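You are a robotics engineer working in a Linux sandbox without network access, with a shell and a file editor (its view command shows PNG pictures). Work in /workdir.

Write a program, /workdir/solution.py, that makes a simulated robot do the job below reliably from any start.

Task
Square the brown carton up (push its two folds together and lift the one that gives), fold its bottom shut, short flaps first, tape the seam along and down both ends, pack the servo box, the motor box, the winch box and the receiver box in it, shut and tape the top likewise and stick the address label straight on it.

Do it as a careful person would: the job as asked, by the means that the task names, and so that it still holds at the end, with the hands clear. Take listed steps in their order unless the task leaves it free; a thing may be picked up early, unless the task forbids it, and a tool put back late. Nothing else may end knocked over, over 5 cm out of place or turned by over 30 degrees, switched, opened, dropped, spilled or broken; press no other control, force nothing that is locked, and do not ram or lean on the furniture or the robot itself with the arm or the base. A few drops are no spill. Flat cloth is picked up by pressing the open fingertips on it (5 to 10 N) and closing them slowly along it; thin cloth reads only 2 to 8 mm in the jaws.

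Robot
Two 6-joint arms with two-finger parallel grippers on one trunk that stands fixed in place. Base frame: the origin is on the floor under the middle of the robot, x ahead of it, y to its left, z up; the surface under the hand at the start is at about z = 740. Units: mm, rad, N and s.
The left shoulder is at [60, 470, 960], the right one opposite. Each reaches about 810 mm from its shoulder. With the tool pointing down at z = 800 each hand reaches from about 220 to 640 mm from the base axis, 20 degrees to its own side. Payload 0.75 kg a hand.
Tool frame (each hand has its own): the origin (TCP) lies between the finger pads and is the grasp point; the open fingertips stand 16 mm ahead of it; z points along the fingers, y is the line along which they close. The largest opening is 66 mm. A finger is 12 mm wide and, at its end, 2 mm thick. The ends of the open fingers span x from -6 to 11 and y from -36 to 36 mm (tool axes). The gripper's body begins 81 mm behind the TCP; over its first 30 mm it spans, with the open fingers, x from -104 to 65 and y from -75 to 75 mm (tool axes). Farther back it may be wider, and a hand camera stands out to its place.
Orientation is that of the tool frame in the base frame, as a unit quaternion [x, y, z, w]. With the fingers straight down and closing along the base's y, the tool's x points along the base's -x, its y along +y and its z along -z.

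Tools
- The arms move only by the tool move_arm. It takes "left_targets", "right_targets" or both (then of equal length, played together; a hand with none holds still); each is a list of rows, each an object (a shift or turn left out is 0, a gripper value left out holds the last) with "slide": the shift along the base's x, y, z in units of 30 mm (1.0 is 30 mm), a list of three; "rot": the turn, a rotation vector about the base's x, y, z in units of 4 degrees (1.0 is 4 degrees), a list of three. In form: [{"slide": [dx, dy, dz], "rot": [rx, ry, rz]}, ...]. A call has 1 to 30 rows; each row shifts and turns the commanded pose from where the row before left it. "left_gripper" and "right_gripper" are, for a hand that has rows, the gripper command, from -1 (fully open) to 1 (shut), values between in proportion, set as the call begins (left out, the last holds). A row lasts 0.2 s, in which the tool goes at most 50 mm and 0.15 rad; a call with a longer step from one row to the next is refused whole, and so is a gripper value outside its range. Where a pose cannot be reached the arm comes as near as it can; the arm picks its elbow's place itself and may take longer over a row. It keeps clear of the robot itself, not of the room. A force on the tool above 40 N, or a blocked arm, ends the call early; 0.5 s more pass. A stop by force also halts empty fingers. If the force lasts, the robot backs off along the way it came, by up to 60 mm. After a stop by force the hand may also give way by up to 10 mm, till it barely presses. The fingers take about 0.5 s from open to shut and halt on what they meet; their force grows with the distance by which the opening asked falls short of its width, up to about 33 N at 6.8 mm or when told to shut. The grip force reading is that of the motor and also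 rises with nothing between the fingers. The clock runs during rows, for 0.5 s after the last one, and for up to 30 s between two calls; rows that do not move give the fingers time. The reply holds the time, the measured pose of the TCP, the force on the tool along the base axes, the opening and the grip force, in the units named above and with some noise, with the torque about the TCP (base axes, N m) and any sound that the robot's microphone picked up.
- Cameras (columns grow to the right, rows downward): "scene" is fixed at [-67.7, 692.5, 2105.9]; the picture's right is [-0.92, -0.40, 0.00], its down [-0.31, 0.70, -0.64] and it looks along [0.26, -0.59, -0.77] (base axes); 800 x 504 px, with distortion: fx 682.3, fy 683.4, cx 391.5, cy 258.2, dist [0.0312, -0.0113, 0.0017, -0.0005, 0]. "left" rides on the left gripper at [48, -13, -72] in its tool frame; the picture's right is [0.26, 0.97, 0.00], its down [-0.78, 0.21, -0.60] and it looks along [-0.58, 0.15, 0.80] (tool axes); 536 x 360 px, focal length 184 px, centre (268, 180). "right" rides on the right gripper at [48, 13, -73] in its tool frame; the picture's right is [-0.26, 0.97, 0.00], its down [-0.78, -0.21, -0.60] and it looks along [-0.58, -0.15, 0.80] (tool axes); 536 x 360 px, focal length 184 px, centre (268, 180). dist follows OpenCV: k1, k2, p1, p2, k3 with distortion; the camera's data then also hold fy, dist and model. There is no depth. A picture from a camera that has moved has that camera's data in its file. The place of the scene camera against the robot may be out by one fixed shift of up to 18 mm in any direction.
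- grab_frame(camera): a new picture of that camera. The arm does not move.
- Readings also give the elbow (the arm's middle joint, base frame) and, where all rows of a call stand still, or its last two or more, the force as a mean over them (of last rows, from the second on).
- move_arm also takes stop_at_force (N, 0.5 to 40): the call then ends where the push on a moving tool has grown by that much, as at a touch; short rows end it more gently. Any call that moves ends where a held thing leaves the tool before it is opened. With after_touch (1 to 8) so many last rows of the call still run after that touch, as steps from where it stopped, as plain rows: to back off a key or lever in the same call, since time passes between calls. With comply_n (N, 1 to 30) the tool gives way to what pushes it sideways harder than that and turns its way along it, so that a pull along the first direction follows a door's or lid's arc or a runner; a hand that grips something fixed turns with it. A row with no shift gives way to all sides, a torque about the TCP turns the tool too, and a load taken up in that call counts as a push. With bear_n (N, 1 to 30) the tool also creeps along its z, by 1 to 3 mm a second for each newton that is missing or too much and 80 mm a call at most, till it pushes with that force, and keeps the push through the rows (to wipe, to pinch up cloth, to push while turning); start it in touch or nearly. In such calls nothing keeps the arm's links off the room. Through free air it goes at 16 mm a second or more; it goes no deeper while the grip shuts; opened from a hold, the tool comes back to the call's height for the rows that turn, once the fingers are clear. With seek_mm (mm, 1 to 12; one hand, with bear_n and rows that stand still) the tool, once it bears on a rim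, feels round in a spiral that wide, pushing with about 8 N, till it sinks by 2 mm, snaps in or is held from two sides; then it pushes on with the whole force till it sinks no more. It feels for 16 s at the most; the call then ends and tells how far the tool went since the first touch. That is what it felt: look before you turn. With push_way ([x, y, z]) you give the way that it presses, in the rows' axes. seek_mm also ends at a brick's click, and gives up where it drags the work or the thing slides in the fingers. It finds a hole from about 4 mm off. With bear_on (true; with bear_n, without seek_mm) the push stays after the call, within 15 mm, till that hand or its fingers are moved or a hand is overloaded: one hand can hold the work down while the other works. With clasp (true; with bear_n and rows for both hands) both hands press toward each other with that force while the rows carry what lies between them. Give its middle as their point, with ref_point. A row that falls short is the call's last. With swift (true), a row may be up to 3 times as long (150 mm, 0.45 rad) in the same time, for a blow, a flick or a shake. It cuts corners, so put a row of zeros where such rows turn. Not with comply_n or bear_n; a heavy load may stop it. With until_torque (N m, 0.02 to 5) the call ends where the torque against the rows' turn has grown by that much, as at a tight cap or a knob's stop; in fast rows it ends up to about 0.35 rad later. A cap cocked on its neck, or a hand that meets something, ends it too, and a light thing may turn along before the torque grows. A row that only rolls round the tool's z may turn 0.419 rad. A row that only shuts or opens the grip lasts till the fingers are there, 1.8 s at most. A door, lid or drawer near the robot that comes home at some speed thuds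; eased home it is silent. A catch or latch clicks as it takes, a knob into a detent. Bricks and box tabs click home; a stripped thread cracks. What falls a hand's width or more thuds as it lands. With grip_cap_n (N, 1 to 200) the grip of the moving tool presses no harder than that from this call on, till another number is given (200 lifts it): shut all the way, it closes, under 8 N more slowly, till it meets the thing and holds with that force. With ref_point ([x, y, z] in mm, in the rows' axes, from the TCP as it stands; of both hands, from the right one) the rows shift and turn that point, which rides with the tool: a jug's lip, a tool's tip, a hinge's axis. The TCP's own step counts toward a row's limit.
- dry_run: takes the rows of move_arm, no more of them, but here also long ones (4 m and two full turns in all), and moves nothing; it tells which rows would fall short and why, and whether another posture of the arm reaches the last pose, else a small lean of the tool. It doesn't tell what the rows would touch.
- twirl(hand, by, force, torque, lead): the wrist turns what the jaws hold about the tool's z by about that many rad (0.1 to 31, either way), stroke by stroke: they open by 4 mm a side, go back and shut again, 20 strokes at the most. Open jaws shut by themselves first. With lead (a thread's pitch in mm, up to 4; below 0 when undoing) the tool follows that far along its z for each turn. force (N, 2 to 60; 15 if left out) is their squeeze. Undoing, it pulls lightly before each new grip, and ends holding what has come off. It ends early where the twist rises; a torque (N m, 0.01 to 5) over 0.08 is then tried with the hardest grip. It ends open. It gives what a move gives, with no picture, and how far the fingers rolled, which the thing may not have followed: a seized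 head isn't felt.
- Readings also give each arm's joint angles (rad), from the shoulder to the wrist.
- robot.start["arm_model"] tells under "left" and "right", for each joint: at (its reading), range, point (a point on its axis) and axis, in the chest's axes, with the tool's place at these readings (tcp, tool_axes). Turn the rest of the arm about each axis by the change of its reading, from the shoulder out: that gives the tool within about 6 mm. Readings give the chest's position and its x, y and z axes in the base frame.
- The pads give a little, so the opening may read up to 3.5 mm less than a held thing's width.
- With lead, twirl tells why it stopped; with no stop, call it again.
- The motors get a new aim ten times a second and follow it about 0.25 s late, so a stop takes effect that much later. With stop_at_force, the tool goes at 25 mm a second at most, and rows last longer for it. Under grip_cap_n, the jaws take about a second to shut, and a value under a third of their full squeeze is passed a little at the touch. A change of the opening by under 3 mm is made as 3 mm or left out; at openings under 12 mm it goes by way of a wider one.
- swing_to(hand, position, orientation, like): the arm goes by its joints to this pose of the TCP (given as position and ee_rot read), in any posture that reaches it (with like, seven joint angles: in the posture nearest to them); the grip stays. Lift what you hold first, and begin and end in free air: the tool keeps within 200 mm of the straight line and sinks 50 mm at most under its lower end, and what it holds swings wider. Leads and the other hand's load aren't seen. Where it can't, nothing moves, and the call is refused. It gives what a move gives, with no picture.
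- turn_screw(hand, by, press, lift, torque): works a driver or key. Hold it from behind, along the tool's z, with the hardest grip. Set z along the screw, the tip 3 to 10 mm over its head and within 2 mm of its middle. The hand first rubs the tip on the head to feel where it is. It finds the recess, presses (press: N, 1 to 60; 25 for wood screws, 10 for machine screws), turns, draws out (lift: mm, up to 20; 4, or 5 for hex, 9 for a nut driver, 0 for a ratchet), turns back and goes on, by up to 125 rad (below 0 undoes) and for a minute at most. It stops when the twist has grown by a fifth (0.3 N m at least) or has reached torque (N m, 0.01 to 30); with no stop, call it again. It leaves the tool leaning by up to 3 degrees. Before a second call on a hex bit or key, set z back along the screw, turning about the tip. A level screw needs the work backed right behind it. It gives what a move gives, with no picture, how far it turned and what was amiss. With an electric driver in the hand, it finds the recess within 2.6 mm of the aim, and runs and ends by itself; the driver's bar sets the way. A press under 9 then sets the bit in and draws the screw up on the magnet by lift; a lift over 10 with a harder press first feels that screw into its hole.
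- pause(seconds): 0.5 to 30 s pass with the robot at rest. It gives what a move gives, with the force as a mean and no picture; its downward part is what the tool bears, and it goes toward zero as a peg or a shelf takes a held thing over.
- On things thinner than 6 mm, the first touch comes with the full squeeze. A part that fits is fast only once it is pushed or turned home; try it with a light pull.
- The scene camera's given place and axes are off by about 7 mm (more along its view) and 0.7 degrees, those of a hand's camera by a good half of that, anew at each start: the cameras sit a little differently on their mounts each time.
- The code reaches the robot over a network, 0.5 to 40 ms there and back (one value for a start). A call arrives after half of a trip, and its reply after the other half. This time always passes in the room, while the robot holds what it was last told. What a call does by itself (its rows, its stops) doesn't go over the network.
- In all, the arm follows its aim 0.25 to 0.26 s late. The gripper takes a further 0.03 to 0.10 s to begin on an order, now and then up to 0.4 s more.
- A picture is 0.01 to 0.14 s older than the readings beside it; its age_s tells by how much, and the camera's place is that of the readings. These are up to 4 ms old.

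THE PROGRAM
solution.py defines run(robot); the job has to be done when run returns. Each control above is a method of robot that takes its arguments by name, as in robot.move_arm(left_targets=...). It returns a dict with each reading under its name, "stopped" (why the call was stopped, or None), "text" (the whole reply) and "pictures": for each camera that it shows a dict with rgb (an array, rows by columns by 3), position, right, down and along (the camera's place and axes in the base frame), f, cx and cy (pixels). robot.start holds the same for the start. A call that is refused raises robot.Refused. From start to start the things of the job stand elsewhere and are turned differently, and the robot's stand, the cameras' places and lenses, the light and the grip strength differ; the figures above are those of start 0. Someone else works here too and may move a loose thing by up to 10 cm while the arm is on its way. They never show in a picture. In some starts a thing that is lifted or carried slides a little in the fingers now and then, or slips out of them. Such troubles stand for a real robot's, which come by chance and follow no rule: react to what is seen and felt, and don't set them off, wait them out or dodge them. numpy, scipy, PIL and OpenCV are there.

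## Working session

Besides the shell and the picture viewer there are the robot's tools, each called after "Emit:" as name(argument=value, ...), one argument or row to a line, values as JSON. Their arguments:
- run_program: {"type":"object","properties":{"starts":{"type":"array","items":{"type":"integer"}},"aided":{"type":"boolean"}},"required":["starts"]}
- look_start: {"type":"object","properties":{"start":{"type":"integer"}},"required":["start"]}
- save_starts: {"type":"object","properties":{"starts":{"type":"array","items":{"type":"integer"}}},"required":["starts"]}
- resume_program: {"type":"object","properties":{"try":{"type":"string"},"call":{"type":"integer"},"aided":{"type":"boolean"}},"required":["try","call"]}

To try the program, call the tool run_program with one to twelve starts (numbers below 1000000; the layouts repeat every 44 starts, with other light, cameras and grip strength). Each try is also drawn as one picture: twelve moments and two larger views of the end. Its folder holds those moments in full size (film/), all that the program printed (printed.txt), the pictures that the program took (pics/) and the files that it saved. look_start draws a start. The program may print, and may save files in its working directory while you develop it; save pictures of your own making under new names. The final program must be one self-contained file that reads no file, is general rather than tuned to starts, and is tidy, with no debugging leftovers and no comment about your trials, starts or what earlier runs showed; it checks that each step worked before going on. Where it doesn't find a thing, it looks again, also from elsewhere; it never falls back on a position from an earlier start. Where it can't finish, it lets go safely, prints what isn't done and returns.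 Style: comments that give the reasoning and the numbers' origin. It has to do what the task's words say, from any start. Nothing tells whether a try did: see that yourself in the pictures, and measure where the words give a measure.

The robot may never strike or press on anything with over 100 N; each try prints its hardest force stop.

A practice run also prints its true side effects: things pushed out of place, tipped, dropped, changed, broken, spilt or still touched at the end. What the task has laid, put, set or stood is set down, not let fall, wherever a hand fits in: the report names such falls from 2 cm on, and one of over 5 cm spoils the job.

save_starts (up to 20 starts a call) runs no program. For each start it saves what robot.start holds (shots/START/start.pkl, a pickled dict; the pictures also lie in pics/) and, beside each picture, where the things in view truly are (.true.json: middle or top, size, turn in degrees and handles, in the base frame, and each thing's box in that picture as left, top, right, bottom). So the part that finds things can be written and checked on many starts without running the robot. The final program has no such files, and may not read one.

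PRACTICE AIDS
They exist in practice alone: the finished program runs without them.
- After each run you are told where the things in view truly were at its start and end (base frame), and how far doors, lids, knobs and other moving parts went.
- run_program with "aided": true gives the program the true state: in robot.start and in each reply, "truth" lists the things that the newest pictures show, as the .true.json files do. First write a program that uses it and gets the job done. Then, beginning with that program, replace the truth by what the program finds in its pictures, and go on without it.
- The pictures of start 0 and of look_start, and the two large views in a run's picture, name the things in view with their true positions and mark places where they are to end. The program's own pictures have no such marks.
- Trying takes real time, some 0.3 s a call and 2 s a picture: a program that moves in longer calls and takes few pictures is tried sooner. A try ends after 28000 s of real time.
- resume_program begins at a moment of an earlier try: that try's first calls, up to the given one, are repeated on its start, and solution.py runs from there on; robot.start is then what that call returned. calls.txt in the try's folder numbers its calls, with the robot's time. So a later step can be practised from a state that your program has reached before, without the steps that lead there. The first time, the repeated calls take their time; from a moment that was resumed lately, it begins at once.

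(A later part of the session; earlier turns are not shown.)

```bash
cd /workdir && cat src/p7_know.py
```

```text
# ---------------------------------------------------------------- keeping track of the things

class Moved(Trouble):
    """A thing is not where the step was planned for."""


GUN_BLOCKS = ([((-154, -30, -29), (-15, -4, 18), Pose()), ((60, -63, -29), (154, -10, 29), Pose())]
              + [((-53, -22, -29), (53, 22, 25), Pose((40, 7.5, 0), rz(k * np.pi / 4))) for k in range(4)])


def squared(pose, axis):
    """The least turn that sets a face of a box square to an axis."""
    normal = max([*pose.R.T, *-pose.R.T], key=lambda normal: normal @ axis)
    return turn(np.cross(normal, axis) / np.sinc(np.arccos(min(1, normal @ axis)) / np.pi))


class Job:
    """The robot and what is known about the things."""

    def __init__(self, robot):
        self.body = Body(robot)
        self.left, self.right = self.body.arms
        self.eyes = self.carton = None
        self.last_seen = None      # the carton as the pictures last showed it
        self.places = {}           # name: pose, of what lies about
        self.packed = {}           # name: pose in the carton's frame
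        self.held = {}             # name: arm and pose in its tool frame
        self.unsure = []           # what the survey has not shown clearly
        self.home = {}             # name: pose at the start
        self.origin = {}           # name: pose to put it back to
        self.taped = set()         # the carton's ends whose flaps are held down by tape
        self.sealed = set()        # those on which the strip has been seen to be whole
        self.unchecked = False     # whether tape has been run since it was last looked at
        self.leeway = 3            # by how many mm the hand's balls, which are on the large side, may overlap a thing

    # ---- what is where

    def pose(self, name):
        if name == 'carton':
            return Pose(self.carton.middle, self.carton.pose.R)
        if name in self.held:
            return self.held[name][0].pose @ self.held[name][1]
        return self.carton.pose @ self.packed[name] if name in self.packed else self.places[name]

    def block(self, name):
        return Block(self.pose(name), SIZES[name])

    def set_walls(self):
        """The leaflet leans back from behind the feeder, and a wall stands beyond the gun."""
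        x, y, _ = self.places['feeder'].p
        self.leaflet = span(Pose((x + 95, y, TABLE), ry(25 * RAD)), (0, -540, 0), (300, -70, 320))
        self.wall = span(Pose((0, y - 870, TABLE)), (-400, -300, -300), (1200, 0, 1200))

    def room(self, without=()):
        """Everything that lies about, but for the carton."""
        feeder = self.places['feeder']
        blocks = [span(feeder, (-36, -61, -75), (88, 61, 2)), span(feeder, (-58, -39, -2), (0, 39, 2)), self.leaflet, self.wall]
        if 'tape gun' in self.places:
            blocks += [span(self.places['tape gun'] @ part, low, high) for low, high, part in GUN_BLOCKS]
        return blocks + [self.block(name) for name in self.places if name in SIZES and name not in without]

    def everything(self):
        return self.room() + self.carton.blocks() if self.carton else UNSEEN_ROOM

    def things(self, without=None):
        found = [Thing(SHAPES[name], self.pose(name)) for name in (*self.places, *self.packed, *self.held) if name != without]
        return found + [CartonThing(self.carton)] * (without != 'carton')

    # ---- looking

    def begin(self):
        self.eyes = Eyes(self.body)
        things, matches = calibrate(self.eyes, survey(self.body, self.eyes))
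        for arm in self.body.arms:
            arm.goal = arm.correct(self.eyes.joints[arm.hand].x).pose
        self.carton = self.last_seen = things.pop('carton').carton
        self.places = {name: thing.pose for name, thing in things.items()}
        self.set_walls()
        self.unsure = [name for name in things if matches[name].score < 0.6]

    def see(self, camera):
        return self.eyes.view(*self.eyes.shoot(camera))

    def glance(self, name):
        """Views from the scene camera, and from those hands that have the thing before their cameras."""
        names, middle = ['scene'], self.pose(name).p
        for arm in self.body.arms:
            local = (arm.pose @ nominal_mount(arm.hand)).local(middle)
            if local[2] + (130 if name == 'carton' else 50) > 0.7 * np.linalg.norm(local[:2]):
                names.append(arm.hand)
        return [self.see(camera) for camera in names]

    def look(self, arm, point, bearings, tilts=(15, 35), distances=(300, 360), gaze=19):
        """Takes an empty hand to where its camera sees a point along one of these directions; gives that view.

        The point then lies `gaze` degrees from the tool's axis; from 27 on the fingers are in the way.
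        """
        mount, options = nominal_mount(arm.hand), []
        upright = ry(gaze * RAD)
        for R, distance in product(leans(bearings, tilts, (0, 90, 180, 270)), distances):
            options.append([placed(mount.p, R @ upright, point - R[:, 2] * distance)] * 2)
        plan = self.plan(arm, options, self.everything(), [], enough=30)
        if plan.room < 15:
            raise Trouble('the %s hand has no room to look from there' % arm.hand)
        travel(self.body, arm, plan.posture, self.everything(), step=45)
        self.body.hands({arm: OPEN})
        return self.see(arm.hand)

    def guess(self, name, spread, state=None):
        """A thing as it is thought to be, or in another state, free to move as far as it can."""
        if name in self.held:
            arm, pose = self.held[name]
            return HeldThing(SHAPES[name], arm.pose, state or pose, spread)
        if name != 'carton':
            return Thing(SHAPES[name], state or self.pose(name), spread * ON_TABLE)
        carton = state or self.carton
        flaps = {flap: 7 if flap in carton.loose_flaps else 1.5
                 for flap in CartonThing.FLAPS if carton.shear > 20 * RAD and flap[1] not in self.taped}
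        return CartonThing(carton, spread * ON_TABLE, 1 if self.taped else 6, flaps)

    def accept(self, name, thing):
        if name == 'carton':
            self.carton = self.last_seen = thing.carton
        elif name in self.held:
            arm, before = self.held[name]
            self.held[name] = arm, arm.pose.inv() @ thing.pose
            arm.load[:, :3] = self.held[name][1](before.local(arm.load[:, :3]))
        elif name in self.packed:
            self.packed[name] = self.carton.pose.inv() @ thing.pose
        else:
            self.places[name] = thing.pose

    def odd_flaps(self, carton):
        """How many loose flaps would be where a hand is, or stay right down with nothing on them."""
        if self.unchecked or carton.up in self.taped:
            return 0
        balls = np.vstack([arm.balls() for arm in self.body.arms])
        gaps = {flap: Blocks(carton.blocks(only=flap)).clearance(balls) for flap in carton.loose_flaps}
        return sum(gap < -8 or gap > 15 and carton.fold(flap) > 65 for flap, gap in gaps.items())

    def track(self, name, views, spread=8, thorough=False):
        """Fits a thing near where it is thought to be, and takes that in unless the views speak against it."""
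        others = self.things(name)
        match, thing = likeliest(views, others, [self.guess(name, spread)])

        def worth(match, thing):
            return match.support - (45 * self.odd_flaps(thing.carton) if name == 'carton' and thorough else 0)

        def consider(states):
            nonlocal match, thing
            rivals = [likeliest(views, others, [self.guess(name, spread, state)], (5, 2, 1.2)) for state in states]
            rival = max(rivals, key=lambda found: worth(*found))
            if worth(*rival) > worth(match, thing) + 20:
                match, thing = rival

        # Edges draw the fit only from near by, so a thing's other shapes and swivels are tried one by one.
        if name in self.held and match.part < 0.85:
            square = Pose(R=squared(self.held[name][1], Y)) @ self.held[name][1]
            consider([Pose(R=ry(a * RAD)) @ square for a in (-45, -30, -15, 0, 15, 30, 45)])
            # It may have slid toward the fingertips, and a box may hang from them on end.
            if name in GOODS and match.part < 0.85:
                consider([Pose(Z * z, ry(a * RAD)) @ square for z in (14, 28, 40) for a in np.arange(-67.5, 91, 22.5)])
            elif match.part < 0.7:
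                consider([Pose(Z * z, ry(a * RAD)) @ square for z in (14, 28) for a in (-45, -22, 0, 22, 45)])
        if name == 'carton' and match.part < 0.88 and not self.taped:
            consider([thing.carton.sheared(shear) for shear in thing.carton.shear + vec(-20, -10, -5, 5, 10) * RAD if shear > 0])
        for flap in thing.carton.upper_flaps[::-1] if name == 'carton' and thorough and self.carton.up else ():
            if flap in thing.carton.loose_flaps and flap[1] not in self.taped:
                consider([thing.carton.folded({flap: a * RAD}) for a in (-25, 0, 25, 55, 90) if abs(a - thing.carton.fold(flap)) > 18])
        if match.part > 0.6:
            self.accept(name, thing)
        return match

    def states(self, name):
        """The ways in which a thing may have come to rest."""
        if name == 'carton':
            cartons = [self.carton] + [self.last_seen] * (self.last_seen is not self.carton)
            if not self.taped:
                cartons += [c.sheared(shear * RAD) for c in cartons for shear in ((42, 54, 66, 78, 90) if c.up else (3, 14, 28, 42, 56, 70))]
            return [self.guess(name, 15, c) for c in cartons]
        pose = self.pose(name)
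        if name not in GOODS:
            return [self.guess(name, 15)]
        levels = TABLE + 2 * CARD + vec(0, 36) if self.carton.encloses(pose.p) else [self.ground(pose.p)]
        return [self.guess(name, 15)] + [self.guess(name, 15, Pose((*pose.p[:2], level + np.abs(R[2]) @ SIZES[name] / 2), R))
                                         for R in (np.eye(3), ry(np.pi / 2), rx(np.pi / 2)) for level in levels]

    def ground(self, point):
        """The height at which a box would lie here: on the table or the carton's floor, on the board or on a packed box."""
        tops = [block.bottom + block.height for block in map(self.block, ('board', *self.packed)) if block.under(point)]
        return max([TABLE + 2 * CARD * self.carton.encloses(point), *tops])

    def landed(self, name, pose):
        """A box's pose once it has come to rest on its lowest face."""
        R = squared(pose, Z) @ pose.R
        return Pose((*pose.p[:2], self.ground(pose.p) + np.abs(R[2]) @ SIZES[name] / 2), R)

    def hunt(self, name, views, far, known):
        """Searches the views for a thing in each of its states, up to `far` from where it was; tells if that beats the known match."""
        def landed(thing):
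            return Thing(SHAPES[name], self.landed(name, thing.pose), 15 * ON_TABLE) if name in GOODS else thing

        def odd(thing):
            """A box is seldom tipped over, and seen from one side it may fit a little better so."""
            return 25 * (name in GOODS and abs(thing.pose.R[2, 2]) < 0.7)

        others, views = self.things(name), [view.frozen() for view in views]
        step, turns = (9, range(-75, 91, 15)) if name in GOODS else (12, range(-40, 41, 10) if far < 200 else range(-180, 180, 12))
        candidates = (landed(thing) for state in self.states(name)
                      for thing in search(views, others, state, patch(far, far, step), np.array(turns) * RAD)[:3])
        match, thing = likeliest(views, others, candidates, enough=0.85 if name == 'carton' else 0.7, odd=odd)
        better = match.part > 0.6 and match.shown > 20 and match.support - odd(thing) > known.support - odd(self.guess(name, 0)) + 8
        if better:
            self.accept(name, thing)
        return better

    def find(self, name, arms=None, spread=8):
        """Makes sure of where a thing is; if need be, those of the arms that are free go and look from other sides."""
        views, before = self.glance(name), self.pose(name).p
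        free = [arm for arm in arms or (self.right, self.left) if arm.load is None and not arm.bearing]
        sides = [(arm, -arm.side * bearing) for bearing in (60, 0, 120) for arm in free]
        while True:
            match = self.track(name, views, spread, True)
            # It is sought as far as someone may have moved it; in the last looks, as far as it may have fallen.
            far = 130 if len(sides) > 1 else 240
            if name not in self.held and match.part < 0.75 and self.hunt(name, views, far, match):
                match = self.track(name, views, spread, True)
            # From one side alone, a flap or a thing that has moved may be anywhere along the line of sight.
            plain = name != 'carton' and np.linalg.norm(self.pose(name).p - before) < 10
            if match.sure and (plain or len(views) > 1) or not sides:
                break
            arm, bearing = sides.pop(0)
            try:
                views.append(self.look(arm, self.pose(name).p, (bearing - 30, bearing, bearing + 30)))
            except Trouble:
                pass
        if match.score < 0.5:
            raise Trouble('the %s is not to be seen' % name)
        self.review(views, name)

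    def review(self, views, seen):
        """Others work here too: searches for whatever else ought to show in these views and does not."""
        names, things = list(self.places), self.things()
        settled = [seen] + ['feeder'] * ('label' in self.packed or 'loose label' in self.held)      # it is known by its label
        for name, match in zip(names, fit([view.frozen() for view in views], things, things[:len(names)], [2])):
            if name not in settled and match.shown > 40 and match.part < 0.25:
                self.hunt(name, views, 130, match)

    def confirm(self, name, *plans):
        """Looks once more from the beginning of the plans, and gives their paths, shifted with the thing."""
        before, match = self.pose(name), self.track(name, self.glance(name), 5)
        if match.refuted:
            self.find(name, [plan.arm for plan in plans])
            raise Moved
        if max(np.divide(before.gap(self.pose(name)), (8, 6 * RAD))) > 1:
            raise Moved
        return [[self.pose(name) @ before.inv() @ pose for pose in plan.path] for plan in plans]

    # ---- moving among them

    def plan(self, arm, options, keep=None, work=None, **more):
        """The best of these paths; see `choose`. The carton is the work unless told otherwise."""
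        return choose(self.body, arm, options, self.room() if keep is None else keep,
                      self.carton.blocks() if work is None else work, **more)

    def enter(self, plan):
        """Takes the arm to the beginning of a planned path."""
        if plan.room < -self.leeway:
            raise Trouble('the %s hand has no room for its next step' % plan.arm.hand)
        travel(self.body, plan.arm, plan.posture, self.everything(), margin=15, within=2)
        return plan

    def reach(self, arm, *options, **more):
        return self.enter(self.plan(arm, *options, **more))

    def bear(self, arm, force):
        """Leaves the hand pressing down."""
        arm.bearing = True
        self.body.play({arm: [arm.goal] * 12}, press=[arm], bear_n=force, push_way=[0, 0, -1], bear_on=True)

    def lift_off(self, arm, aside=0):
        """Bearing down leaves the soft arm's aim up to 6 cm low, so the hand has to be seen to rise before it goes on."""
        arm.bearing = False
        self.body.go(arm, arm.pose.shifted(Z * 35 + aside), step=12, within=6)

    def touch(self, arm):
        """Lets the fingertips down till they rest, and gives the hand's pose there."""
        self.body.push(arm, [arm.goal] * 8, bear_n=4, push_way=[0, 0, -1])
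        arm.goal, arm.lag = arm.pose, np.zeros(6)      # the next move then begins without a jerk
        return arm.pose

    def take(self, name, arm, balls, pose):
        """Notes that a thing is in the jaws, at a pose in the tool frame; `balls` lie round it in its own frame."""
        self.places.pop(name, None)
        self.held[name], arm.load, arm.taken_at = (arm, pose), arm.holding(balls, pose).load, arm.pose

    def leave(self, name, pose=None):
        self.places[name] = pose or self.pose(name)
        self.forget(name)

    def forget(self, name):
        self.held.pop(name)[0].load = None

    def park(self, arm):
        travel(self.body, arm, PARKED[arm.hand], self.everything(), step=45)


def patient(step):
    """Begins a step anew when its thing turns out to have moved while the arm was on its way."""
    def again(*args):
        for _ in range(4):
            try:
                return step(*args)
            except Moved:
                pass
        raise Trouble('the work does not stay where it is seen')
    return again
```

```bash
cd /workdir && sed -n 1,400p src/p8_steps.py
```

```text
# ---------------------------------------------------------------- places for the work

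TURNING_YAW = 10 * RAD       # its ends then point at the two hands
WORK_YAW = 52 * RAD          # the left hand can then hold the carton while the gun goes down either end
PACKING_YAW = 85 * RAD


def work_place(job):
    """Where the carton is shut: as near to the left arm as board and feeder allow.

    It keeps about as far from the table's edge as the board does, 30 mm from the robot's stand, and
    with its flaps within the right arm's reach. The hand must fit beside the gun.
    """
    room, (x, y, _) = Blocks(job.room(without=GOODS)), job.home['board'].p
    x = np.clip(x + 5, 352, 425)
    for y in np.arange(min(y - 200, max(-140, job.home['tape gun'].p[1] + 270)), -400, -5):
        K = Carton.standing((x, y), WORK_YAW, 'bottom').rim
        outline = [(*K([u * 124, v * 87, 0])[:2], z, 0) for u in (-1, 0, 1) for v in (-1, 0, 1) for z in (TABLE + 5, TABLE + 70)]
        if room.clearance(np.array(outline)) > 22:
            return vec(x, y)
    raise Trouble('there is no free place for the carton')


def flat_place(job):
    """Flat, it lies beside the board with room for the left fingers between the two."""
    x, y, _ = job.places['board'].p
    return vec(np.clip(x, 355, 420), y - 360)


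def tipping_place(job):
    """Unsquared, the carton is 300 mm long."""
    x, y = work_place(job)
    return vec(x, min(y, job.places['board'].p[1] - 290))


def turning_place(job):
    """With its ends toward the two arms, the carton keeps 40 mm from the board and leaves the hand room by the gun."""
    return vec(min(job.home['board'].p[0] + 40, 455), min(job.places['board'].p[1] - 272, max(-115, job.places['tape gun'].p[1] + 300)))


def packing_place(job):
    """Side on and well to the right of the board, so that a box can be put down between the two."""
    return vec(min(job.home['board'].p[0] + 5, 430), max(job.places['tape gun'].p[1] + 205, min(job.places['board'].p[1] - 420, -255)))


# ---------------------------------------------------------------- squaring the carton up

def under_fold(angle, lead, below):
    """A finger's place (y, z) under the right fold, which turns about the front wall's edge."""
    return -LONG / 2 + lead - WIDE * np.cos(angle * RAD), WIDE * np.sin(angle * RAD) - below


def drag(job, name, plan):
    """Slides a thing under the fingertips, which hold on it better than the table does. The plan leads over it, on to it and along."""
    body, arm = job.body, plan.arm
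    path, = job.confirm(name, job.enter(plan))
    body.go(arm, path[1], step=10, within=2)
    end = plan.path[2].shifted(Z * (job.touch(arm).p[2] - path[1].p[2]))
    body.push(arm, [arm.goal] * 6 + [end], step=6, bear_n=7, push_way=[0, 0, -1])
    job.lift_off(arm)
    retreat(body, arm, Z * 120)


@patient
def drag_flat(job, place):
    carton = job.carton
    start = Pose((*carton.middle[:2], carton.middle[2] * 2 - TABLE), rz(carton.yaw))
    end = Pose((*place, start.p[2]))
    job.body.hands({job.right: OPEN})
    tools = [placed(TIP, rz(a * RAD) @ ry(b * RAD) @ DOWN, Z * 4) for a in range(0, 360, 45) for b in (-15, 0, 15)]
    drag(job, 'carton', job.plan(job.right, [[start.shifted(Z * 35) @ tool, start @ tool, end @ tool] for tool in tools]))
    job.carton = carton.moved(end @ start.inv())


def stand_at_folds(job, plans, places, enough):
    """Brings a hand over each fold, at the best of these places along them, and lets the left one down.

    Its fingertips stand on the table, or the carton would slip under them.
    """
    both = max(possible(plans, places), key=lambda both: min(enough, both[0].room, both[1].room))
    stop, path = job.confirm('carton', *map(job.enter, both))
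    job.body.go(job.left, stop[1], step=10, within=2)
    return job.touch(job.left), path


@patient
def crack_carton(job, force, skew):
    """Pushes the flat carton's folds together and lifts the right one till the walls have given.

    The push opens it only by the 3 mm that its line lies above the lower creases. So the fingers
    stand upright, where they meet both layers, and rock through that. The right ones lean along
    the fold, so that one corner of them leads.
    """
    body, left, right = job.body, job.left, job.right
    C = job.carton.pose
    way = C.R[:, 1]
    body.hands({left: 0, right: 0})
    # Angle of the walls, lean of the tool and push in N.
    steps = ((1.2, -2, force), (7, 6, force), (16, 8, 0.6 * force), (29, 8, 6), (42, 8, 2), (55, 8, 2))
    ajar = job.carton.shear / RAD - 2
    risen = Carton(C, 52 * RAD).blocks()

    def plans(x):
        stops = [[placed(TIP, R, C([x, y, z])) for y, z in ((136, 35), (135, 5), (124, 5))]
                 for R in leans((-60, -75, -90), (12, 18, 24), (0, 150, 180, 210), C.R)]
        pushes = [[placed(TIP, C.R @ rx((across + skew) * RAD) @ ry(along * RAD) @ DOWN @ rz(roll),
                          C([np.clip(x, -34, 34), y, z]))
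                   for across, (y, z) in [(-2, (-306, 30)), (-2, (-305, 5))]
                   + [(across, under_fold(max(a, ajar), 4, 1.5 + a / 6)) for a, across, _ in steps]]
                  for along in (-15, 15) for roll in (0, np.pi)]
        return job.plan(left, stops, job.room() + risen), job.plan(right, pushes)

    stop, path = stand_at_folds(job, plans, (-34, 0, -64, 34), 8)
    # Landed on the fold, the left fingers would hold it shut. So they come from the side, and push the carton
    # on till it is 45 mm from the board.
    spare = Blocks([job.block('board')]).clearance(np.array([[*stop(TIP), 0]])) + C.local(stop(TIP))[1] - 124
    body.push(left, [stop.shifted(way * (128 - np.clip(45 - spare, 5, 30) - C.local(stop(TIP))[1]) + Z * 2)],
              step=2.5, bear_n=3, push_way=[0, 0, -1])
    stop = job.touch(left)
    slid = Pose(way * min(0, C.local(stop(TIP))[1] - 128))
    job.carton = job.carton.moved(slid)
    path, = job.confirm('carton', Plan(right, [slid @ pose for pose in path], None, 0))
    body.go(right, *path[:2], step=10, within=2)
    lift = Z * (job.touch(right).p[2] - path[1].p[2] + 5)
    pushes = [right.braced(pose.shifted(lift), way * s[2]) for pose, s in zip(path[2:], steps)]
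    # The left arm is not led, and soon left alone: stretched out, it would read its own friction as a force of 25 N.
    body.move({left: [left.braced(stop, -way * s[2], standing=True) for s in steps[:3]], right: pushes[:3]},
              press=body.arms, unled=[left], step=4)
    for k in (3, 4, 5):
        body.move({right: [pushes[k]]}, press=[right], step=5)
        # If the walls have not given, the carton rises flat and holds the hand back.
        if (path[k + 2].p - right.pose.p) @ way > 18:
            break
    body.go(right, *[pose.shifted(-way * 4) for pose in path[k + 1:3:-1]], path[1].shifted(Z * 25), path[0].shifted(Z * 40), step=10)
    retreat(body, left, way * 14 + Z * 4, -90 * stop.R[:, 2])
    job.carton = job.carton.sheared(12 * RAD)


@patient
def open_carton(job):
    """Lifts the right fold of the cracked carton up and over, well past square."""
    body, left, right = job.body, job.left, job.right
    C, shear = job.carton.pose, job.carton.shear / RAD
    body.hands({left: 0, right: OPEN})
    first = under_fold(shear, -16, min(10, 3 * shear - 4))
    rise = [under_fold(a, 14, min(14, a)) for a in np.linspace(shear, 70, 7)]
    # Creases spring back to 0.4 of their largest fold. On the way over, the carton is slid to the
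    # right, to keep its left wall off the goods.
    over = [under_fold(a, slid - CARD / np.sin(a * RAD) + 18 / np.tan(a * RAD), below)
            for a, slid, below in ((90, 11, 14), (98, 8, 15), (108, 5, 16), (134, -35, 10),
                                   (120, -35, 18), (105, -35, 16), (92, -35, 12), (90, -36, 2))]
    risen = Carton(C, 88 * RAD).blocks()

    def plans(x):
        stops = [[placed(TIP, R, C([x, y, z])) for y, z in ((134, 35), (130, 7))]
                 for R in leans((-75, -90, -105), (30, 35, 42), (30, 120, 150, 180, 210), C.R)]
        pushes = [[placed(TIP - Y * OPEN / 2 * np.sign(R[1, 1]), R, C([np.clip(x, -34, 34), y, z]))
                   for y, z in [np.add(first, (-3, 35)), first] + rise + over]
                  for R in (C.R @ rx(20 * RAD) @ ry(along * RAD) @ DOWN @ rz(roll)
                            for along in (0, -15, 15, -28) for roll in (0, np.pi))]
        return job.plan(left, stops, job.room() + risen), job.plan(right, pushes)

    stop, path = stand_at_folds(job, plans, (-34, 0, 34, -64, 64, -74), 10)
    body.go(right, path[1], step=10, within=2)
    body.push(right, path[2:10], step=6)
    # The other finger now presses on top, so that the table's friction can take the left hand's place.
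    job.touch(right)
    job.bear(right, 16)
    retreat(body, left, -50 * stop.R[:, 2], C.R @ vec(0, 120, 130))
    body.push(right, path[10:12], step=7, bear_n=10, push_way=[0, 0, -1])
    body.push(right, path[12:13], step=7)
    body.push(right, path[13:15], step=7)
    body.push(right, path[15:], step=3)
    job.lift_off(right, C.R @ vec(0, -14, -20))
    retreat(body, right, Z * 60)
    job.carton = job.carton.sheared(77 * RAD).moved(Pose(-52 * C.R[:, 1]))


def tumbled(carton, edge, away, place, yaw, steps):
    """The carton as it tips `away` over an edge on the table, while it is dragged to a place and yaw.

    A step is the angle that it has tipped by, the part of the drag that is done, and the edge's height.
    """
    def moved(shift, angle, part, lift=0):
        R = rz(part * carton.swing_to(yaw)) @ turn(np.cross(Z, away) * angle * RAD)
        return carton.moved(placed(edge, R, edge + part * shift + Z * lift))

    shift = np.r_[place - moved(0, 90, 1).middle[:2], 0]
    return [moved(shift, *step) for step in steps]


def pinch_flaps(job, *arms):
    """A flap between the shut jaws reads 2 mm."""
    job.body.hands({arm: 0 for arm in arms})
    if min(arm.width for arm in arms) < 1:
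        raise Trouble('a flap is not in the jaws')


def leave_flaps(job, *arms):
    job.body.hands({arm: 50 for arm in arms})
    for arm in arms:
        retreat(job.body, arm, -70 * arm.pose.R[:, 2])


@patient
def tip_up(job, end, place, yaw):
    """Takes the lying carton by the upper flap of that end, and stands it on the other end."""
    body, right = job.body, job.right
    carton = job.carton
    away = carton.pose.R[:, 0] * (1 if end == 'bottom' else -1)
    low = Pose(vec(*carton.middle[:2], TABLE), frame(Z, x=away))
    edge = low([HIGH / 2 + (FLAP if end == 'bottom' else CARD), 0, 0])
    # The flap is taken in line with the carton's weight. It is bent up, as the hand cannot lie level.
    crease = low @ Pose((-HIGH / 2, 0, WIDE * np.sin(carton.shear) + CARD / 2))

    def plans(yaw):
        # At about 55 degrees the edge is right under the hand and would jam if it dragged, so there it is lifted.
        way = tumbled(carton, edge, low.R[:, 0], place, yaw,
                      ((25, 0.05), (38, 0.3, 6), (50, 0.75, 14), (55, 1, 14), (58, 1, 2), (70, 1, 1), (80, 1), (90, 1)))
        paths = []
        for R in leans((0, 15, 30, 45, -15, -30), [90], (90, 270)):
            grip = Pose((-60, 0, 0), R)
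            first = crease @ Pose(R=ry(27 * RAD)) @ grip
            paths.append([(first @ Pose((0, 0, -50))).shifted(-Z * 14), first.shifted(-Z * 14), first]
                         + [step.pose @ carton.pose.inv() @ crease @ grip for step in way])
        return job.plan(right, paths), way[-1].yaw

    body.hands({right: 60})
    # Where the wrist cannot follow all of the turn, the rest is made up later.
    plan, yaw = max(possible(plans, yaw + vec(0, -8, 8, -25, 25) * RAD), key=lambda found: min(found[0].room, 3))
    path, = job.confirm('carton', job.enter(plan))
    body.go(right, path[1], step=10, within=2)
    body.go(right, path[2], step=4, grips={right: 0}, rest=2)
    pinch_flaps(job, right)
    job.carton = Carton.standing(place, yaw, end, job.carton.shear, carton.folds)
    body.carry(right, path[3:], within=None, step=12)
    leave_flaps(job, right)


def sliding(carton, place, yaw, shear):
    """The standing carton on its way to a place, yaw and shear."""
    middle, shift = carton.middle, np.r_[place - carton.middle[:2], 0]
    return [carton.sheared(carton.shear + t * (shear - carton.shear))
            .moved(placed(middle, rz(t * carton.swing_to(yaw)), middle + t * shift)) for t in (0, 0.33, 0.67, 1)]


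def flap_paths(way, flap, spot, skews, bends=(0,)):
    """A hand's ways on to a spot of an upright flap, which it may bend outward, and on with the cartons of `way`."""
    paths = []
    for bent, skew, face in product(bends, skews, (Z, -Z)):
        grip = Pose((*spot, 0), frame(rz(skew * RAD) @ -X, y=face))
        poses = [carton.folded({flap: -bent * RAD} if bent else {}).plate(flap) @ grip for carton in way]
        over = Pose(way[0].plate(flap)(grip.p), poses[0].R)
        paths.append([over @ Pose((0, 0, spot[0] - FLAP - 32)), over] + poses)
    return paths


@patient
def draw_square(job, place, yaw):
    """Each hand pinches a short flap toward a blunt corner; they draw the carton to its place, and a little past square.

    The right hand then bends its flap in and keeps hold of it.
    """
    body, way = job.body, sliding(job.carton, place, yaw, 95 * RAD)
    near, far = job.carton.upper_flaps[:2]
    way += [way[-1].folded({far: a * RAD}) for a in (20, 40)]
    body.hands({job.left: OPEN, job.right: 50})
    # The right hand passes between the long flaps only with its camera on the near side. The left cannot reach that far upright.
    right, left = job.confirm('carton', job.reach(job.right, flap_paths(way, far, (68, -30), (10, 4))[::2]),
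                              job.reach(job.left, flap_paths(way[:4], near, (48, -46), (0, -12, 12), (22, 33, 44))))
    body.go(job.right, right[1], step=12, within=2.5)
    body.go(job.left, left[1], step=12, within=3)
    body.move({job.left: left[2:3], job.right: right[2:3]}, step=7, grips=dict.fromkeys(body.arms, 0), rest=2)
    pinch_flaps(job, *body.arms)
    job.carton = way[3]
    body.move({job.left: left[3:], job.right: right[3:6]}, step=6)
    body.move({job.left: left[-1:], job.right: right[5:]}, step=7)
    # The left flap keeps half of the bend that it was taken with.
    job.carton = way[-1].folded({near: np.arcsin(job.carton.plate(near).R[:, 2] @ left[-1].R[:, 2]) / -2})
    leave_flaps(job, job.left)
    return right[-2]


@patient
def crease_short(job):
    """The left hand pushes its short flap right in, in line with the right hand's hold.

    The push would let the walls swing back, so the fingertips also rub the flap the other way.
    """
    K, flap = job.carton.rim, job.carton.upper_flaps[0]
    job.body.hands({job.left: 0})
    push, = job.confirm('carton', short_push(job, K.local(job.right.pose.p)[1], 24))
    job.body.push(job.left, push[1:], step=7)
    leave_short(job)
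    job.carton = job.carton.folded({flap: 35 * RAD})


def square_up(job, place, yaw):
    """The carton would spring back at the next touch. Short flaps that lean in between the long ones keep it square."""
    eased = draw_square(job, place, yaw)
    job.find('carton', [job.left])
    crease_short(job)
    job.body.go(job.right, eased, step=7)
    leave_flaps(job, job.right)
    job.carton = job.carton.folded({job.carton.upper_flaps[1]: 25 * RAD})


@patient
def shift_carton(job, place, yaw):
    """Slides the open, standing carton to a place, by a flap."""
    carton, right = job.carton, job.right
    # The flap has about 3 degrees of play in the jaws.
    way = sliding(carton, place, yaw + np.clip(carton.swing_to(yaw), -3 * RAD, 3 * RAD), carton.shear)
    job.body.hands({right: 44})
    path, = job.confirm('carton', job.reach(right, [path for flap in carton.upper_flaps if carton.fold(flap) < 35
                                                    for path in flap_paths(way, flap, (60, 0), (0, -20, 20, -40, 40))]))
    job.body.go(right, path[1], step=12, within=2)
    pinch_flaps(job, right)
    job.carton = way[-1]
    job.body.carry(right, path[3:], step=12)
    leave_flaps(job, right)


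# ---------------------------------------------------------------- folding an end shut

def on_short(side, angle, reach, along, off=3.0):
    """A point `off` outside a short flap that is folded by `angle`, in the rim's frame."""
    c, s = np.cos(angle * RAD), np.sin(angle * RAD)
    return vec(side * (LONG / 2 - reach * s + off * c), along, -CARD + reach * c + off * s)


def on_long(side, angle, reach, along, off=3.0):
    c, s = np.cos(angle * RAD), np.sin(angle * RAD)
    return vec(along, side * (WIDE / 2 - reach * s + off * c), reach * c + off * s)


def folding(job, flap):
    """A flap's angles, from where it is to right in."""
    return np.linspace(min(job.carton.fold(flap), 60), 91, 7)


def short_push(job, line, drift=0):
    """Brings the left hand before the short flap on its side, to push it in along a line of the rim's frame."""
    K, shorts = job.carton.rim, job.carton.upper_flaps[:2]
    angles = folding(job, shorts[0])
    points = [on_short(-1, angles[0], 64, line, 45)] + [on_short(-1, a, 64 - a / 7, line + drift * min(1, k / 4))
                                                        for k, a in enumerate(angles)]
    return job.reach(job.left, [[placed(TIP, R, K(point)) for point in points]
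                                for R in leans((0, -12, -25), (45, 55, 65, 72), (0, 90, 180, 270), K.R)],
                     job.room() + job.carton.blocks(shorts))


def leave_short(job):
    K = job.carton.rim
    retreat(job.body, job.left, K.R @ vec(-15, 0, 20), K.R @ vec(-90, 0, 40), step=14)


@patient
def fold_shorts(job):
    """Pushes the short flaps against each other, and leaves the right jaws as a wedge between their edges.

    Every flap springs back when let go, and the carton slides at a touch. So each push has a
    counter-push, and each flap is held till the next one lies on it.
    """
    body, left, right = job.body, job.left, job.right
    shorts = job.carton.upper_flaps[:2]
    angles = folding(job, shorts[1])
    body.hands({left: 0, right: OPEN})
    line = -9      # as far from the first long flap as the hand's camera allows

    def pose(point, finger=0, tilt=0):
        K = job.carton.rim
        return placed(TIP - Y * finger, K.R @ rx(tilt * RAD) @ frame(-Z, x=-Y), K(point))

    paths = [[pose(on_short(1, a, reach, line, off), 34, tilt * max(0, 1 - a / 60))
              for a, reach, off in [(angles[0], 110, 30), (angles[0], 68, 30)] + [(a, 68 + a / 15, 3) for a in angles]]
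             for tilt in (0, 15, 25)]
    wedge, push = job.confirm('carton', job.reach(right, paths), short_push(job, line))
    body.go(right, wedge[1], step=12, within=2)
    body.move({left: push[1:], right: wedge[2:]}, step=7)
    job.carton = job.carton.folded({flap: np.pi / 2 for flap in shorts})
    # The weaker flap has given first, and the carton has slid that way.
    match = job.track('carton', job.glance('carton'))
    x, _, z = job.carton.rim.local(left.pose(TIP))
    if match.refuted or not -100 < x < -40 or z > 16:
        raise Trouble('the carton has slid from under the fingers')
    body.go(right, *[pose((x, line, z)) for x, z in ((2, -6), (0, -15), (0, -23))], step=5)
    leave_short(job)


@patient
def fold_first_long(job):
    """A push would only slide the carton, so the left hand takes the flap by its end, turns it in and keeps hold."""
    body, left, right = job.body, job.left, job.right
    flap = job.carton.upper_flaps[2]
    way = sliding(job.carton, work_place(job), WORK_YAW, job.carton.shear)

    def plans(most):
        steps = [carton.rim @ Pose((0, WIDE / 2, 0), rx(max(a, carton.fold(flap)) * RAD))
```

```bash
cd /workdir && sed -n 400,768p src/p8_steps.py
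```

```text
        steps = [carton.rim @ Pose((0, WIDE / 2, 0), rx(max(a, carton.fold(flap)) * RAD))
                 for carton, a in zip(way[:1] * 2 + way + way[-1:], (-30, 19, *np.linspace(38, most, 4), 0.56 * most))]
        grips = [Pose((8 - LONG / 2, 0, 68), ry(slant * RAD) @ frame(X, y=face)) for slant in (0, 12, 24, 36) for face in (Y, -Y)]
        return job.plan(left, [[steps[0] @ grip @ Pose((0, 0, -48))] + [step @ grip for step in steps] for grip in grips]), most

    # From 38 degrees on it holds the short flaps, and the carton is drawn back to its place. At 68 the lower
    # finger meets them; next to the stand the hand cannot go that far.
    body.hands({left: 36})
    plan, most = max(possible(plans, (68, 58, 50, 44)), key=lambda found: min(found[0].room, 2))
    path, = job.confirm('carton', job.enter(plan))
    body.go(left, path[1], step=8, within=2)
    pinch_flaps(job, left)
    body.push(left, path[2:4], step=7)
    if right.pose.p[2] < job.carton.rim.p[2] + 20:
        body.go(right, right.pose.shifted(Z * 140), step=15, grips={right: 56})
    body.push(left, path[4:-1], step=7)
    job.carton = way[-1].folded({flap: (most - 3) * RAD})
    return path[-1]


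@patient
def fold_second_long(job):
    """The upper right finger folds the last flap and stays on it; the lower one backs the wall.

    The push moves the carton, by which the finger would come ever lower on the flap and push ever
    harder. So it stays high as long as it can, and the left hand pushes back.
    """
    body, left, right = job.body, job.left, job.right
    K, flap = job.carton.rim, job.carton.upper_flaps[3]
    angles, paths = folding(job, flap), []
    for R in leans((90, 105, 120), (26, 32), (90, 270), K.R):
        across = R[:, 1] * np.sign(R[2, 1]) * OPEN
        last = across @ K.R[:, 1] - CARD
        # The lower finger passes the crease 12 mm off, or it would land on it, and only then comes in to the wall.
        reaches = np.interp(angles, (0, 30, 45, 60, 75, 91), (73, 71, last + 13, last - 3, last - 9, last))
        points = [on_long(-1, angles[0], reaches[0] - 4, -45, 35)] + [on_long(-1, a, r, -45) for a, r in zip(angles, reaches)]
        paths.append([placed(TIP, R, K(point) - across / 2) for point in points])
    body.hands({right: OPEN})
    path, = job.confirm('carton', job.reach(right, paths, job.room() + job.carton.blocks([flap])))
    forces = np.interp(angles - angles[0], (0, 15, 50, 85), (0, 5, 5, 0)) * np.cos(angles[0] * RAD)
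    holds = [left.braced(left.goal, -K.R[:, 1] * force) for force in forces]
    for part in (slice(4), slice(4, None)):
        if body.move({left: holds[part], right: path[1:][part]}, press=body.arms, step=7):
            raise Trouble('the hands were stopped at the last flap')
    job.bear(right, 14)
    job.carton = job.carton.folded({flap: np.pi / 2})


@patient
def hold_seam(job):
    """One left finger folds the first long flap right down; the other lands on the second one."""
    body, left, right = job.body, job.left, job.right
    K, flap = job.carton.rim, job.carton.upper_flaps[2]
    angles, paths = folding(job, flap), []
    for R in leans((0, -12, -24), (35, 45, 55, 65), (0, 180), K.R):
        across = R[:, 1] * np.sign(R[:, 1] @ K.R[:, 1]) * 62
        x = -97 + across @ K.R[:, 0]
        points = [on_long(1, angles[0], 66, x, 24)] + [on_long(1, a, np.interp(a, (30, 91), (68, 56)), x, 5) for a in angles]
        paths.append([placed(TIP, R, K(point) - across / 2) for point in points])
    body.hands({left: 60})
    hold, = job.confirm('carton', job.reach(left, paths, job.room() + job.carton.blocks([flap])))
    body.push(left, hold[1:], step=7)
    job.bear(left, 19)
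    if right.bearing:
        job.lift_off(right, K.R[:, 1] * -14)
        retreat(body, right, K.R @ vec(30, -40, 80))
    job.carton = job.carton.folded({flap: np.pi / 2})


def fold_shut(job):
    """Short flaps first, then the long ones; the left hand stays on the seam."""
    def check(free, *least):
        job.find('carton', [free])
        if any(job.carton.fold(flap) < angle for flap, angle in zip(job.carton.upper_flaps[2:], least)):
            raise Trouble('a flap has not stayed down')

    first, second = job.carton.upper_flaps[2:]
    if max(job.carton.fold(first), job.carton.fold(second)) < 22:
        fold_shorts(job)
    if min(job.carton.fold(first), job.carton.fold(second)) < 80:
        eased = fold_first_long(job)
        check(job.right, 33)
        fold_second_long(job)
        job.body.go(job.left, eased, step=7)
        leave_flaps(job, job.left)
        job.carton = job.carton.folded({first: 0.55 * job.carton.folds[first]})
        check(job.left, 0, 75)
    hold_seam(job)
    check(job.right, 80, 80)


# ---------------------------------------------------------------- taping

ROLLER = vec(141.5, -50.5, 0)
GUN_BALLS = np.array([(x, -18, 0, 22) for x in (-135, -100, -65, -30)]
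                     + [(40, 7, 0, 58), (100, -40, 0, 30), (135, -45, 0, 28)], float)
SLANT = 12
END, TOP = LONG / 2 + CARD + 12, 14.5      # where the roller's middle is when it touches an end wall or the top


def gun_grip(slant, cant=0):
    """At the root of the handle, next to the gun's weight. The fingers meet its lower edges, and it swivels about these.

    With the fingers slanted away from the roller, the wrist stays well bent along the seam.
    """
    return placed((2, 0, 12), rx(cant * RAD) @ ry(slant * RAD) @ DOWN @ rz(np.pi), (-47.5, -18.7, -14))


def gun_way(job, gun, held):
    """The ways up with the lying gun and down again; `held` is the hand's pose on the gun in the air.

    Lifted flat, the gun would swivel in the jaws under its weight. So it is first rolled on to its
    edge, with its nose on the table, which also sets the slant. The wrist is already turned over as
    for taping; it reaches the handle only with the fingers pointing forward.
    """
    right, nose = job.right, ROLLER - (0, 12, 26)
    room, loaded = Blocks(job.carton.blocks() + [job.wall]), right.holding(GUN_BALLS, held.inv())
    for most, aside, cant, slant, yaw, drag in product((70, 59), (25, 65, 105), (0, 4, 8, 12), (-12, -20, -5), (-25, -40), (0, 70, 140)):
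        grip = gun @ gun_grip(slant, cant)
        way = [grip @ Pose((0, 0, -60)), grip]
        for roll, moved, slanted in ((cant, 0, 0), (20, 0.3, 0.1), (35, 0.7, 0.5), (46, 1, 1), (58, 1, 1), (most, 1, 1)):
            # The handle rises as the hand comes level, to keep that off the table.
            R = rz(moved * (yaw * RAD - gun.yaw)) @ gun.R @ ry(max(4 * moved, roll - 55) * RAD) @ rx(roll * RAD)
            hand = gun_grip(slant).toward(held, slanted)
            at = vec(*grip.p[:2], TABLE + 3) + moved * vec(-drag, aside, 0) + Z * (R @ (hand.p - nose))[2]
            way.append(Pose(at, R @ hand.R))
        way.append(way[-1].shifted(Z * 130))
        track = right.traced(right.inverse(way[0])[1], between(way))
        if (track and min(map(joint_room, track)) > 0.12 and max(q[4] for q in track) < -0.4 and min(map(right.slack, way)) > 18
                and min(room.clearance(loaded.balls(q)) for q in track[3:]) > -job.leeway):
            return Plan(right, way, track[0], 0), Plan(right, way[::-1], track[-1], 0)
    raise Trouble('the right hand does not reach the tape gun')


def gun_at(job, place):
    return max(np.divide(job.pose('tape gun').gap(place), (25, 15 * RAD))) < 1


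@patient
def take_gun(job):
    body, right, gun = job.body, job.right, job.pose('tape gun')
    body.hands({right: OPEN})
    path, = job.confirm('tape gun', job.enter(gun_way(job, gun, gun_grip(SLANT))[0]))
    body.go(right, path[1], step=10, within=2, grips={right: 56})
    body.go(right, path[2], step=3, grips={right: 0}, rest=3)
    if not 17 < right.width < 27:
        raise Trouble('the tape gun is not in the jaws')
    # Its place stays the same from strip to strip, unless someone has moved it.
    job.origin.setdefault('tape gun', job.home['tape gun'] if gun_at(job, job.home['tape gun']) else job.pose('tape gun'))
    job.take('tape gun', right, GUN_BALLS, gun_grip(SLANT).inv())
    body.carry(right, path[3:-1], step=7)
    body.carry(right, path[-1:], step=12)
    job.track('tape gun', job.glance('tape gun'), 10)


def put_gun_back(job):
    """Sets the gun down the way that it was taken up. It may have slid in the jaws, so it is looked at on the way."""
    body, right, place = job.body, job.right, job.origin['tape gun']
    for _ in range(2):
        job.track('tape gun', job.glance('tape gun'), 10)
        path = job.enter(gun_way(job, place, job.held['tape gun'][1].inv())[1]).path
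    body.carry(right, path[1:2], step=10)
    body.push(right, path[2:-2], step=7)
    body.go(right, path[-2], step=2, grips={right: 40}, rest=2)
    job.leave('tape gun', place)
    body.go(right, path[-1].shifted(Z * 30), step=12, grips={right: 56})


def return_gun(job):
    take_gun(job)
    put_gun_back(job)


def aimed(job, angle, x, z):
    """The tool's pose with the roller at (x, z) of the rim, and the gun pointing `angle` down from the seam."""
    K = job.carton.rim
    return placed(ROLLER, K.R @ ry(angle * RAD) @ rx(np.pi / 2), K([x, 0, z])) @ job.held['tape gun'][1].inv()


def tape_plan(job):
    """The way up to the right end; from farther off it may be too tight by the leaflet."""
    way = [aimed(job, *stop) for stop in ((130, END + 14, -66), (130, END, TOP), (86, 100, TOP),
                                          (86, -END, TOP), (30, -END, 0), (30, -END, -45))]
    plan = job.plan(job.right, [[aimed(job, 130, END + gap, -66), way[0]] for gap in (42, 30, 18)], beyond=way[1:], enough=6)
    if min(abs(q[4]) for q in job.right.traced(plan.posture, between(plan.path + way[1:])) or [[0] * 6]) < 0.25:
        raise Trouble('the wrist would come straight along the seam')
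    return plan


def twist_of(pried):
    """By how many degrees the gun is twisted in the jaws, when its handle has pried them so much further open."""
    return np.interp(pried, (0, 0.8, 2.9, 6.5), (0, 4.5, 12, 22))


def sight_gun(job):
    views = [job.see(camera) for camera in ('scene', 'left', 'right')]
    job.track('carton', views, 4)
    job.track('tape gun', views, 8)


def run_tape(job):
    """One strip: up the right end, along the seam and down the left end. A stop is the gun's angle and the roller's x and z."""
    body, left, right = job.body, job.left, job.right
    plain, aside, deeper = right.width, 0, 0
    # The twist at which the roller pushes hard enough; a weak grip gives much more.
    enough = np.interp(right.squeeze, (22, 26, 31), (21, 14, 7.5))

    def roll(stop, twist=0, depth=0, **options):
        """Gives what was heard. The push takes the soft arm off the seam by some 10 mm, which is made up for."""
        nonlocal aside
        K, pose = job.carton.rim, aimed(job, *stop)
        pose = Pose(pose.p + K.R @ vec(depth, -aside, 0), turn(-twist * RAD * K.R[:, 1]) @ pose.R)
        body.push(right, [pose] * options.pop('rows', 1), **options)
        aside = np.clip(aside + K.local(job.pose('tape gun')(ROLLER))[1], -16, 16)
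        return body.reply.get('heard', '')

    def on_top(x, force, rows=1):
        if twist_of(right.width - plain) > 10:
            raise Trouble('the roller has jammed')
        return roll((86, x, TOP), rows=rows, step=7, bear_n=force, push_way=[0, 0, -1])

    def on_end(side, angle, z, twist=enough):
        """Sideways the joints' friction hides the push. But held aslant, the gun twists in the jaws like a spring, which sets it.

        A degree of twist is 2 mm at the roller.
        """
        nonlocal deeper
        heard = roll((angle, side * END, z), -side * twist, -side * deeper, step=3)
        deeper = np.clip(deeper + 1.5 * (twist - twist_of(right.width - plain)), -8, 16)
        return heard

    def free(*stops):
        nonlocal aside, deeper
        right.lag, aside, deeper = np.zeros(6), 0, 3
        for stop in stops:
            body.carry(right, [aimed(job, *stop)], step=5, within=3)

    def ease_off():
        """Bearing down has left the arm's aim some 18 mm inside the card."""
        body.carry(right, [right.pose.shifted(Z * 18)], within=None, step=7)

    free((128, END + 14, -66), (128, END + 3, -66))
    job.unchecked = True
    for _ in range(2):
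        on_end(1, 126, -70)
    # Dragged upward, the roller trails by 12 mm. Where no tape is heard to come off the roll, it stands and pushes harder.
    twist = enough
    for z in (-36, -14, 8):
        for more in (3, 3, 0):
            if 'rip' in on_end(1, 126, z, twist):
                break
            twist = min(twist + more, enough + 6)
    # The roller has to be well over the edge before it is pressed down, or it drops behind it and jams.
    free((126, END + 6, 10), (116, END + 3, TOP + 14))
    # The tape takes from about 4 N on, and only within 15 mm of the seam; twisting may have swivelled the gun by that much.
    for force in (5.5, 6.5, 8):
        free((86, END - 27, TOP + 10))
        sight_gun(job)
        free((86, END - 27, TOP + 6))
        # The push builds up slowly, so the roller first stands.
        if 'rip' in on_top(END - 27, force, 8) + on_top(65, force):
            break
        ease_off()
    else:
        raise Trouble('the tape does not take')
    for x in (20, -20):
        on_top(x, force)

    # The tape now holds the flaps. The left hand makes way, and holds the carton beside the seam.
    job.lift_off(left)
    pin_down(job, job.carton.rim, ((-70, 62), (-50, 62)), leans((-60, -75, -90), (45, 55, 65), (0, 180), job.carton.rim.R))
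    for x in (-70, 18 - END):
        on_top(x, force)
    # Twisting, the gun creeps out of the jaws. On the top the roller's height is known, which tells how far.
    gun = job.pose('tape gun')
    job.accept('tape gun', Thing(SHAPES['tape gun'], gun.shifted(Z * (TOP - 1 - job.carton.rim.local(gun(ROLLER))[2]))))
    ease_off()
    free((70, 8 - END, TOP + 6))
    sight_gun(job)
    free((45, -END - 4, TOP), (35, -END - 3, -8))
    # The first touch is made straight on: turning the hand to meet the twist would lift a free roller over the edge.
    heard = roll((35, -END, -8), depth=9, step=3)
    # The roller stands till tape is heard to come off the roll.
    for twist in enough + vec(0, 0, 3, 6):
        heard += on_end(-1, 36, -13, twist)
        if 'rip' in heard:
            break
    for z in (-30, -48):
        on_end(-1, 36, z, twist)
    # Tipped forward, the gun brings its blade on to the tape.
    for angle in (48, 54, 60):
        if 'snap' in on_end(-1, angle, -50):
            break
    free((58, -END - 30, -46), (58, -END - 40, 30))
    body.carry(right, [aimed(job, 75, -END - 40, 110)], step=15)
    job.lift_off(left)
    retreat(body, left, Z * 35)


def pin_down(job, top, spots, axes=None):
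    """The left fingertips press on one of these spots of a level face, and stay there.

    They lie side by side; one under the other, the lower one's thin end would dig into the card.
    """
    job.body.hands({job.left: 0})
    paths = [[placed(TIP, R, top([x, y, z])) for z in (35, 7)] for x, y in spots
             for R in axes or leans((-55, -80, -105), (40, 52, 64), (0, 180))]
    job.body.go(job.left, job.reach(job.left, paths, job.everything(), []).path[1], step=8)
    job.bear(job.left, 20)


def tape_shows(job, view):
    """For three spots down each end and twelve along the seam: whether the view shows tape on them."""
    spots = [(side * (LONG + CARD) / 2, z) for side in (-1, 1) for z in (-12, -26, -40)] + [(x, CARD) for x in range(-110, 111, 20)]
    points = job.carton.rim([[(x, y, z) for y in (-12, 12, -40, 40)] for x, z in spots])
    pixels, depth = view.pixels(points), view.camera().local(points)[..., 2]
    clear = (np.abs(view.cast(job.things(), pixels.reshape(-1, 2))[0].reshape(depth.shape) - depth) < 12) & (sampled(view.clear, pixels) > 0.99)
    looks = sampled(cv2.blur(view.image, (3, 3)), pixels)
    orange, light = tint(looks).sum(-1), looks[..., 0]
    # Tape is more orange than the card beside it by 0.2 to 0.7, bare card by under 0.06. Only tape glares.
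    return clear.all(1) & ((orange[:, :2].min(1) - orange[:, 2:].mean(1) > 0.12) | (light[:, :2].min(1) > 1.15 * light[:, 2:].max(1)))


def check_tape(job):
    """The hands look at the ends and the seam till tape has shown all along."""
    K, shown, before = job.carton.rim, np.zeros(18, bool), job.carton
    job.carton = before.folded(dict.fromkeys(before.upper_flaps, np.pi / 2))
    job.taped.add(before.up)
    seam, end, askance = (40, 0, (15, 30), 0), (115, -15, (45, 55), 20), (115, -15, (40, 60), 45)
    # Half in the glare of a lamp, tape looks like card; so there are more views than it mostly takes.
    for arm, (x, z, tilts, aside) in zip((job.left, job.left, job.right, job.right, job.left, job.right),
                                         (seam, end, end, seam, askance, askance)):
        inward = K.yaw / RAD + 180 * (arm is job.right) - aside
        try:
            view = job.look(arm, K([-arm.side * x, 0, z]), (inward - 15, inward, inward + 15), tilts, (210, 270), gaze=10)
        except Trouble:
            continue
        job.track('carton', [view], 3)
        shown |= tape_shows(job, view)
        if shown.all():
            break
    job.unchecked = False
    # A gap in the strip is two spots long at the least; a single one may have been hidden.
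    if shown[:6].all() and shown[6:].sum() > 10:
        job.sealed.add(before.up)
    elif shown[6:].sum() < 6:
        job.taped.remove(before.up)
        job.carton = before


def shut_and_tape(job):
    fold_shut(job)
    for attempt in range(3):
        try:
            take_gun(job)
            job.enter(tape_plan(job))
            sight_gun(job)
            # Held by less of its handle, the gun gives way under the roller's push.
            if attempt < 2 and abs(job.held['tape gun'][1].inv()(TIP)[2] - gun_grip(SLANT)(TIP)[2]) > 12:
                raise Trouble('the tape gun has slid in the jaws')
            break
        except Trouble:
            if attempt == 2:
                raise
            let_go(job, job.right)
    run_tape(job)
    put_gun_back(job)
```

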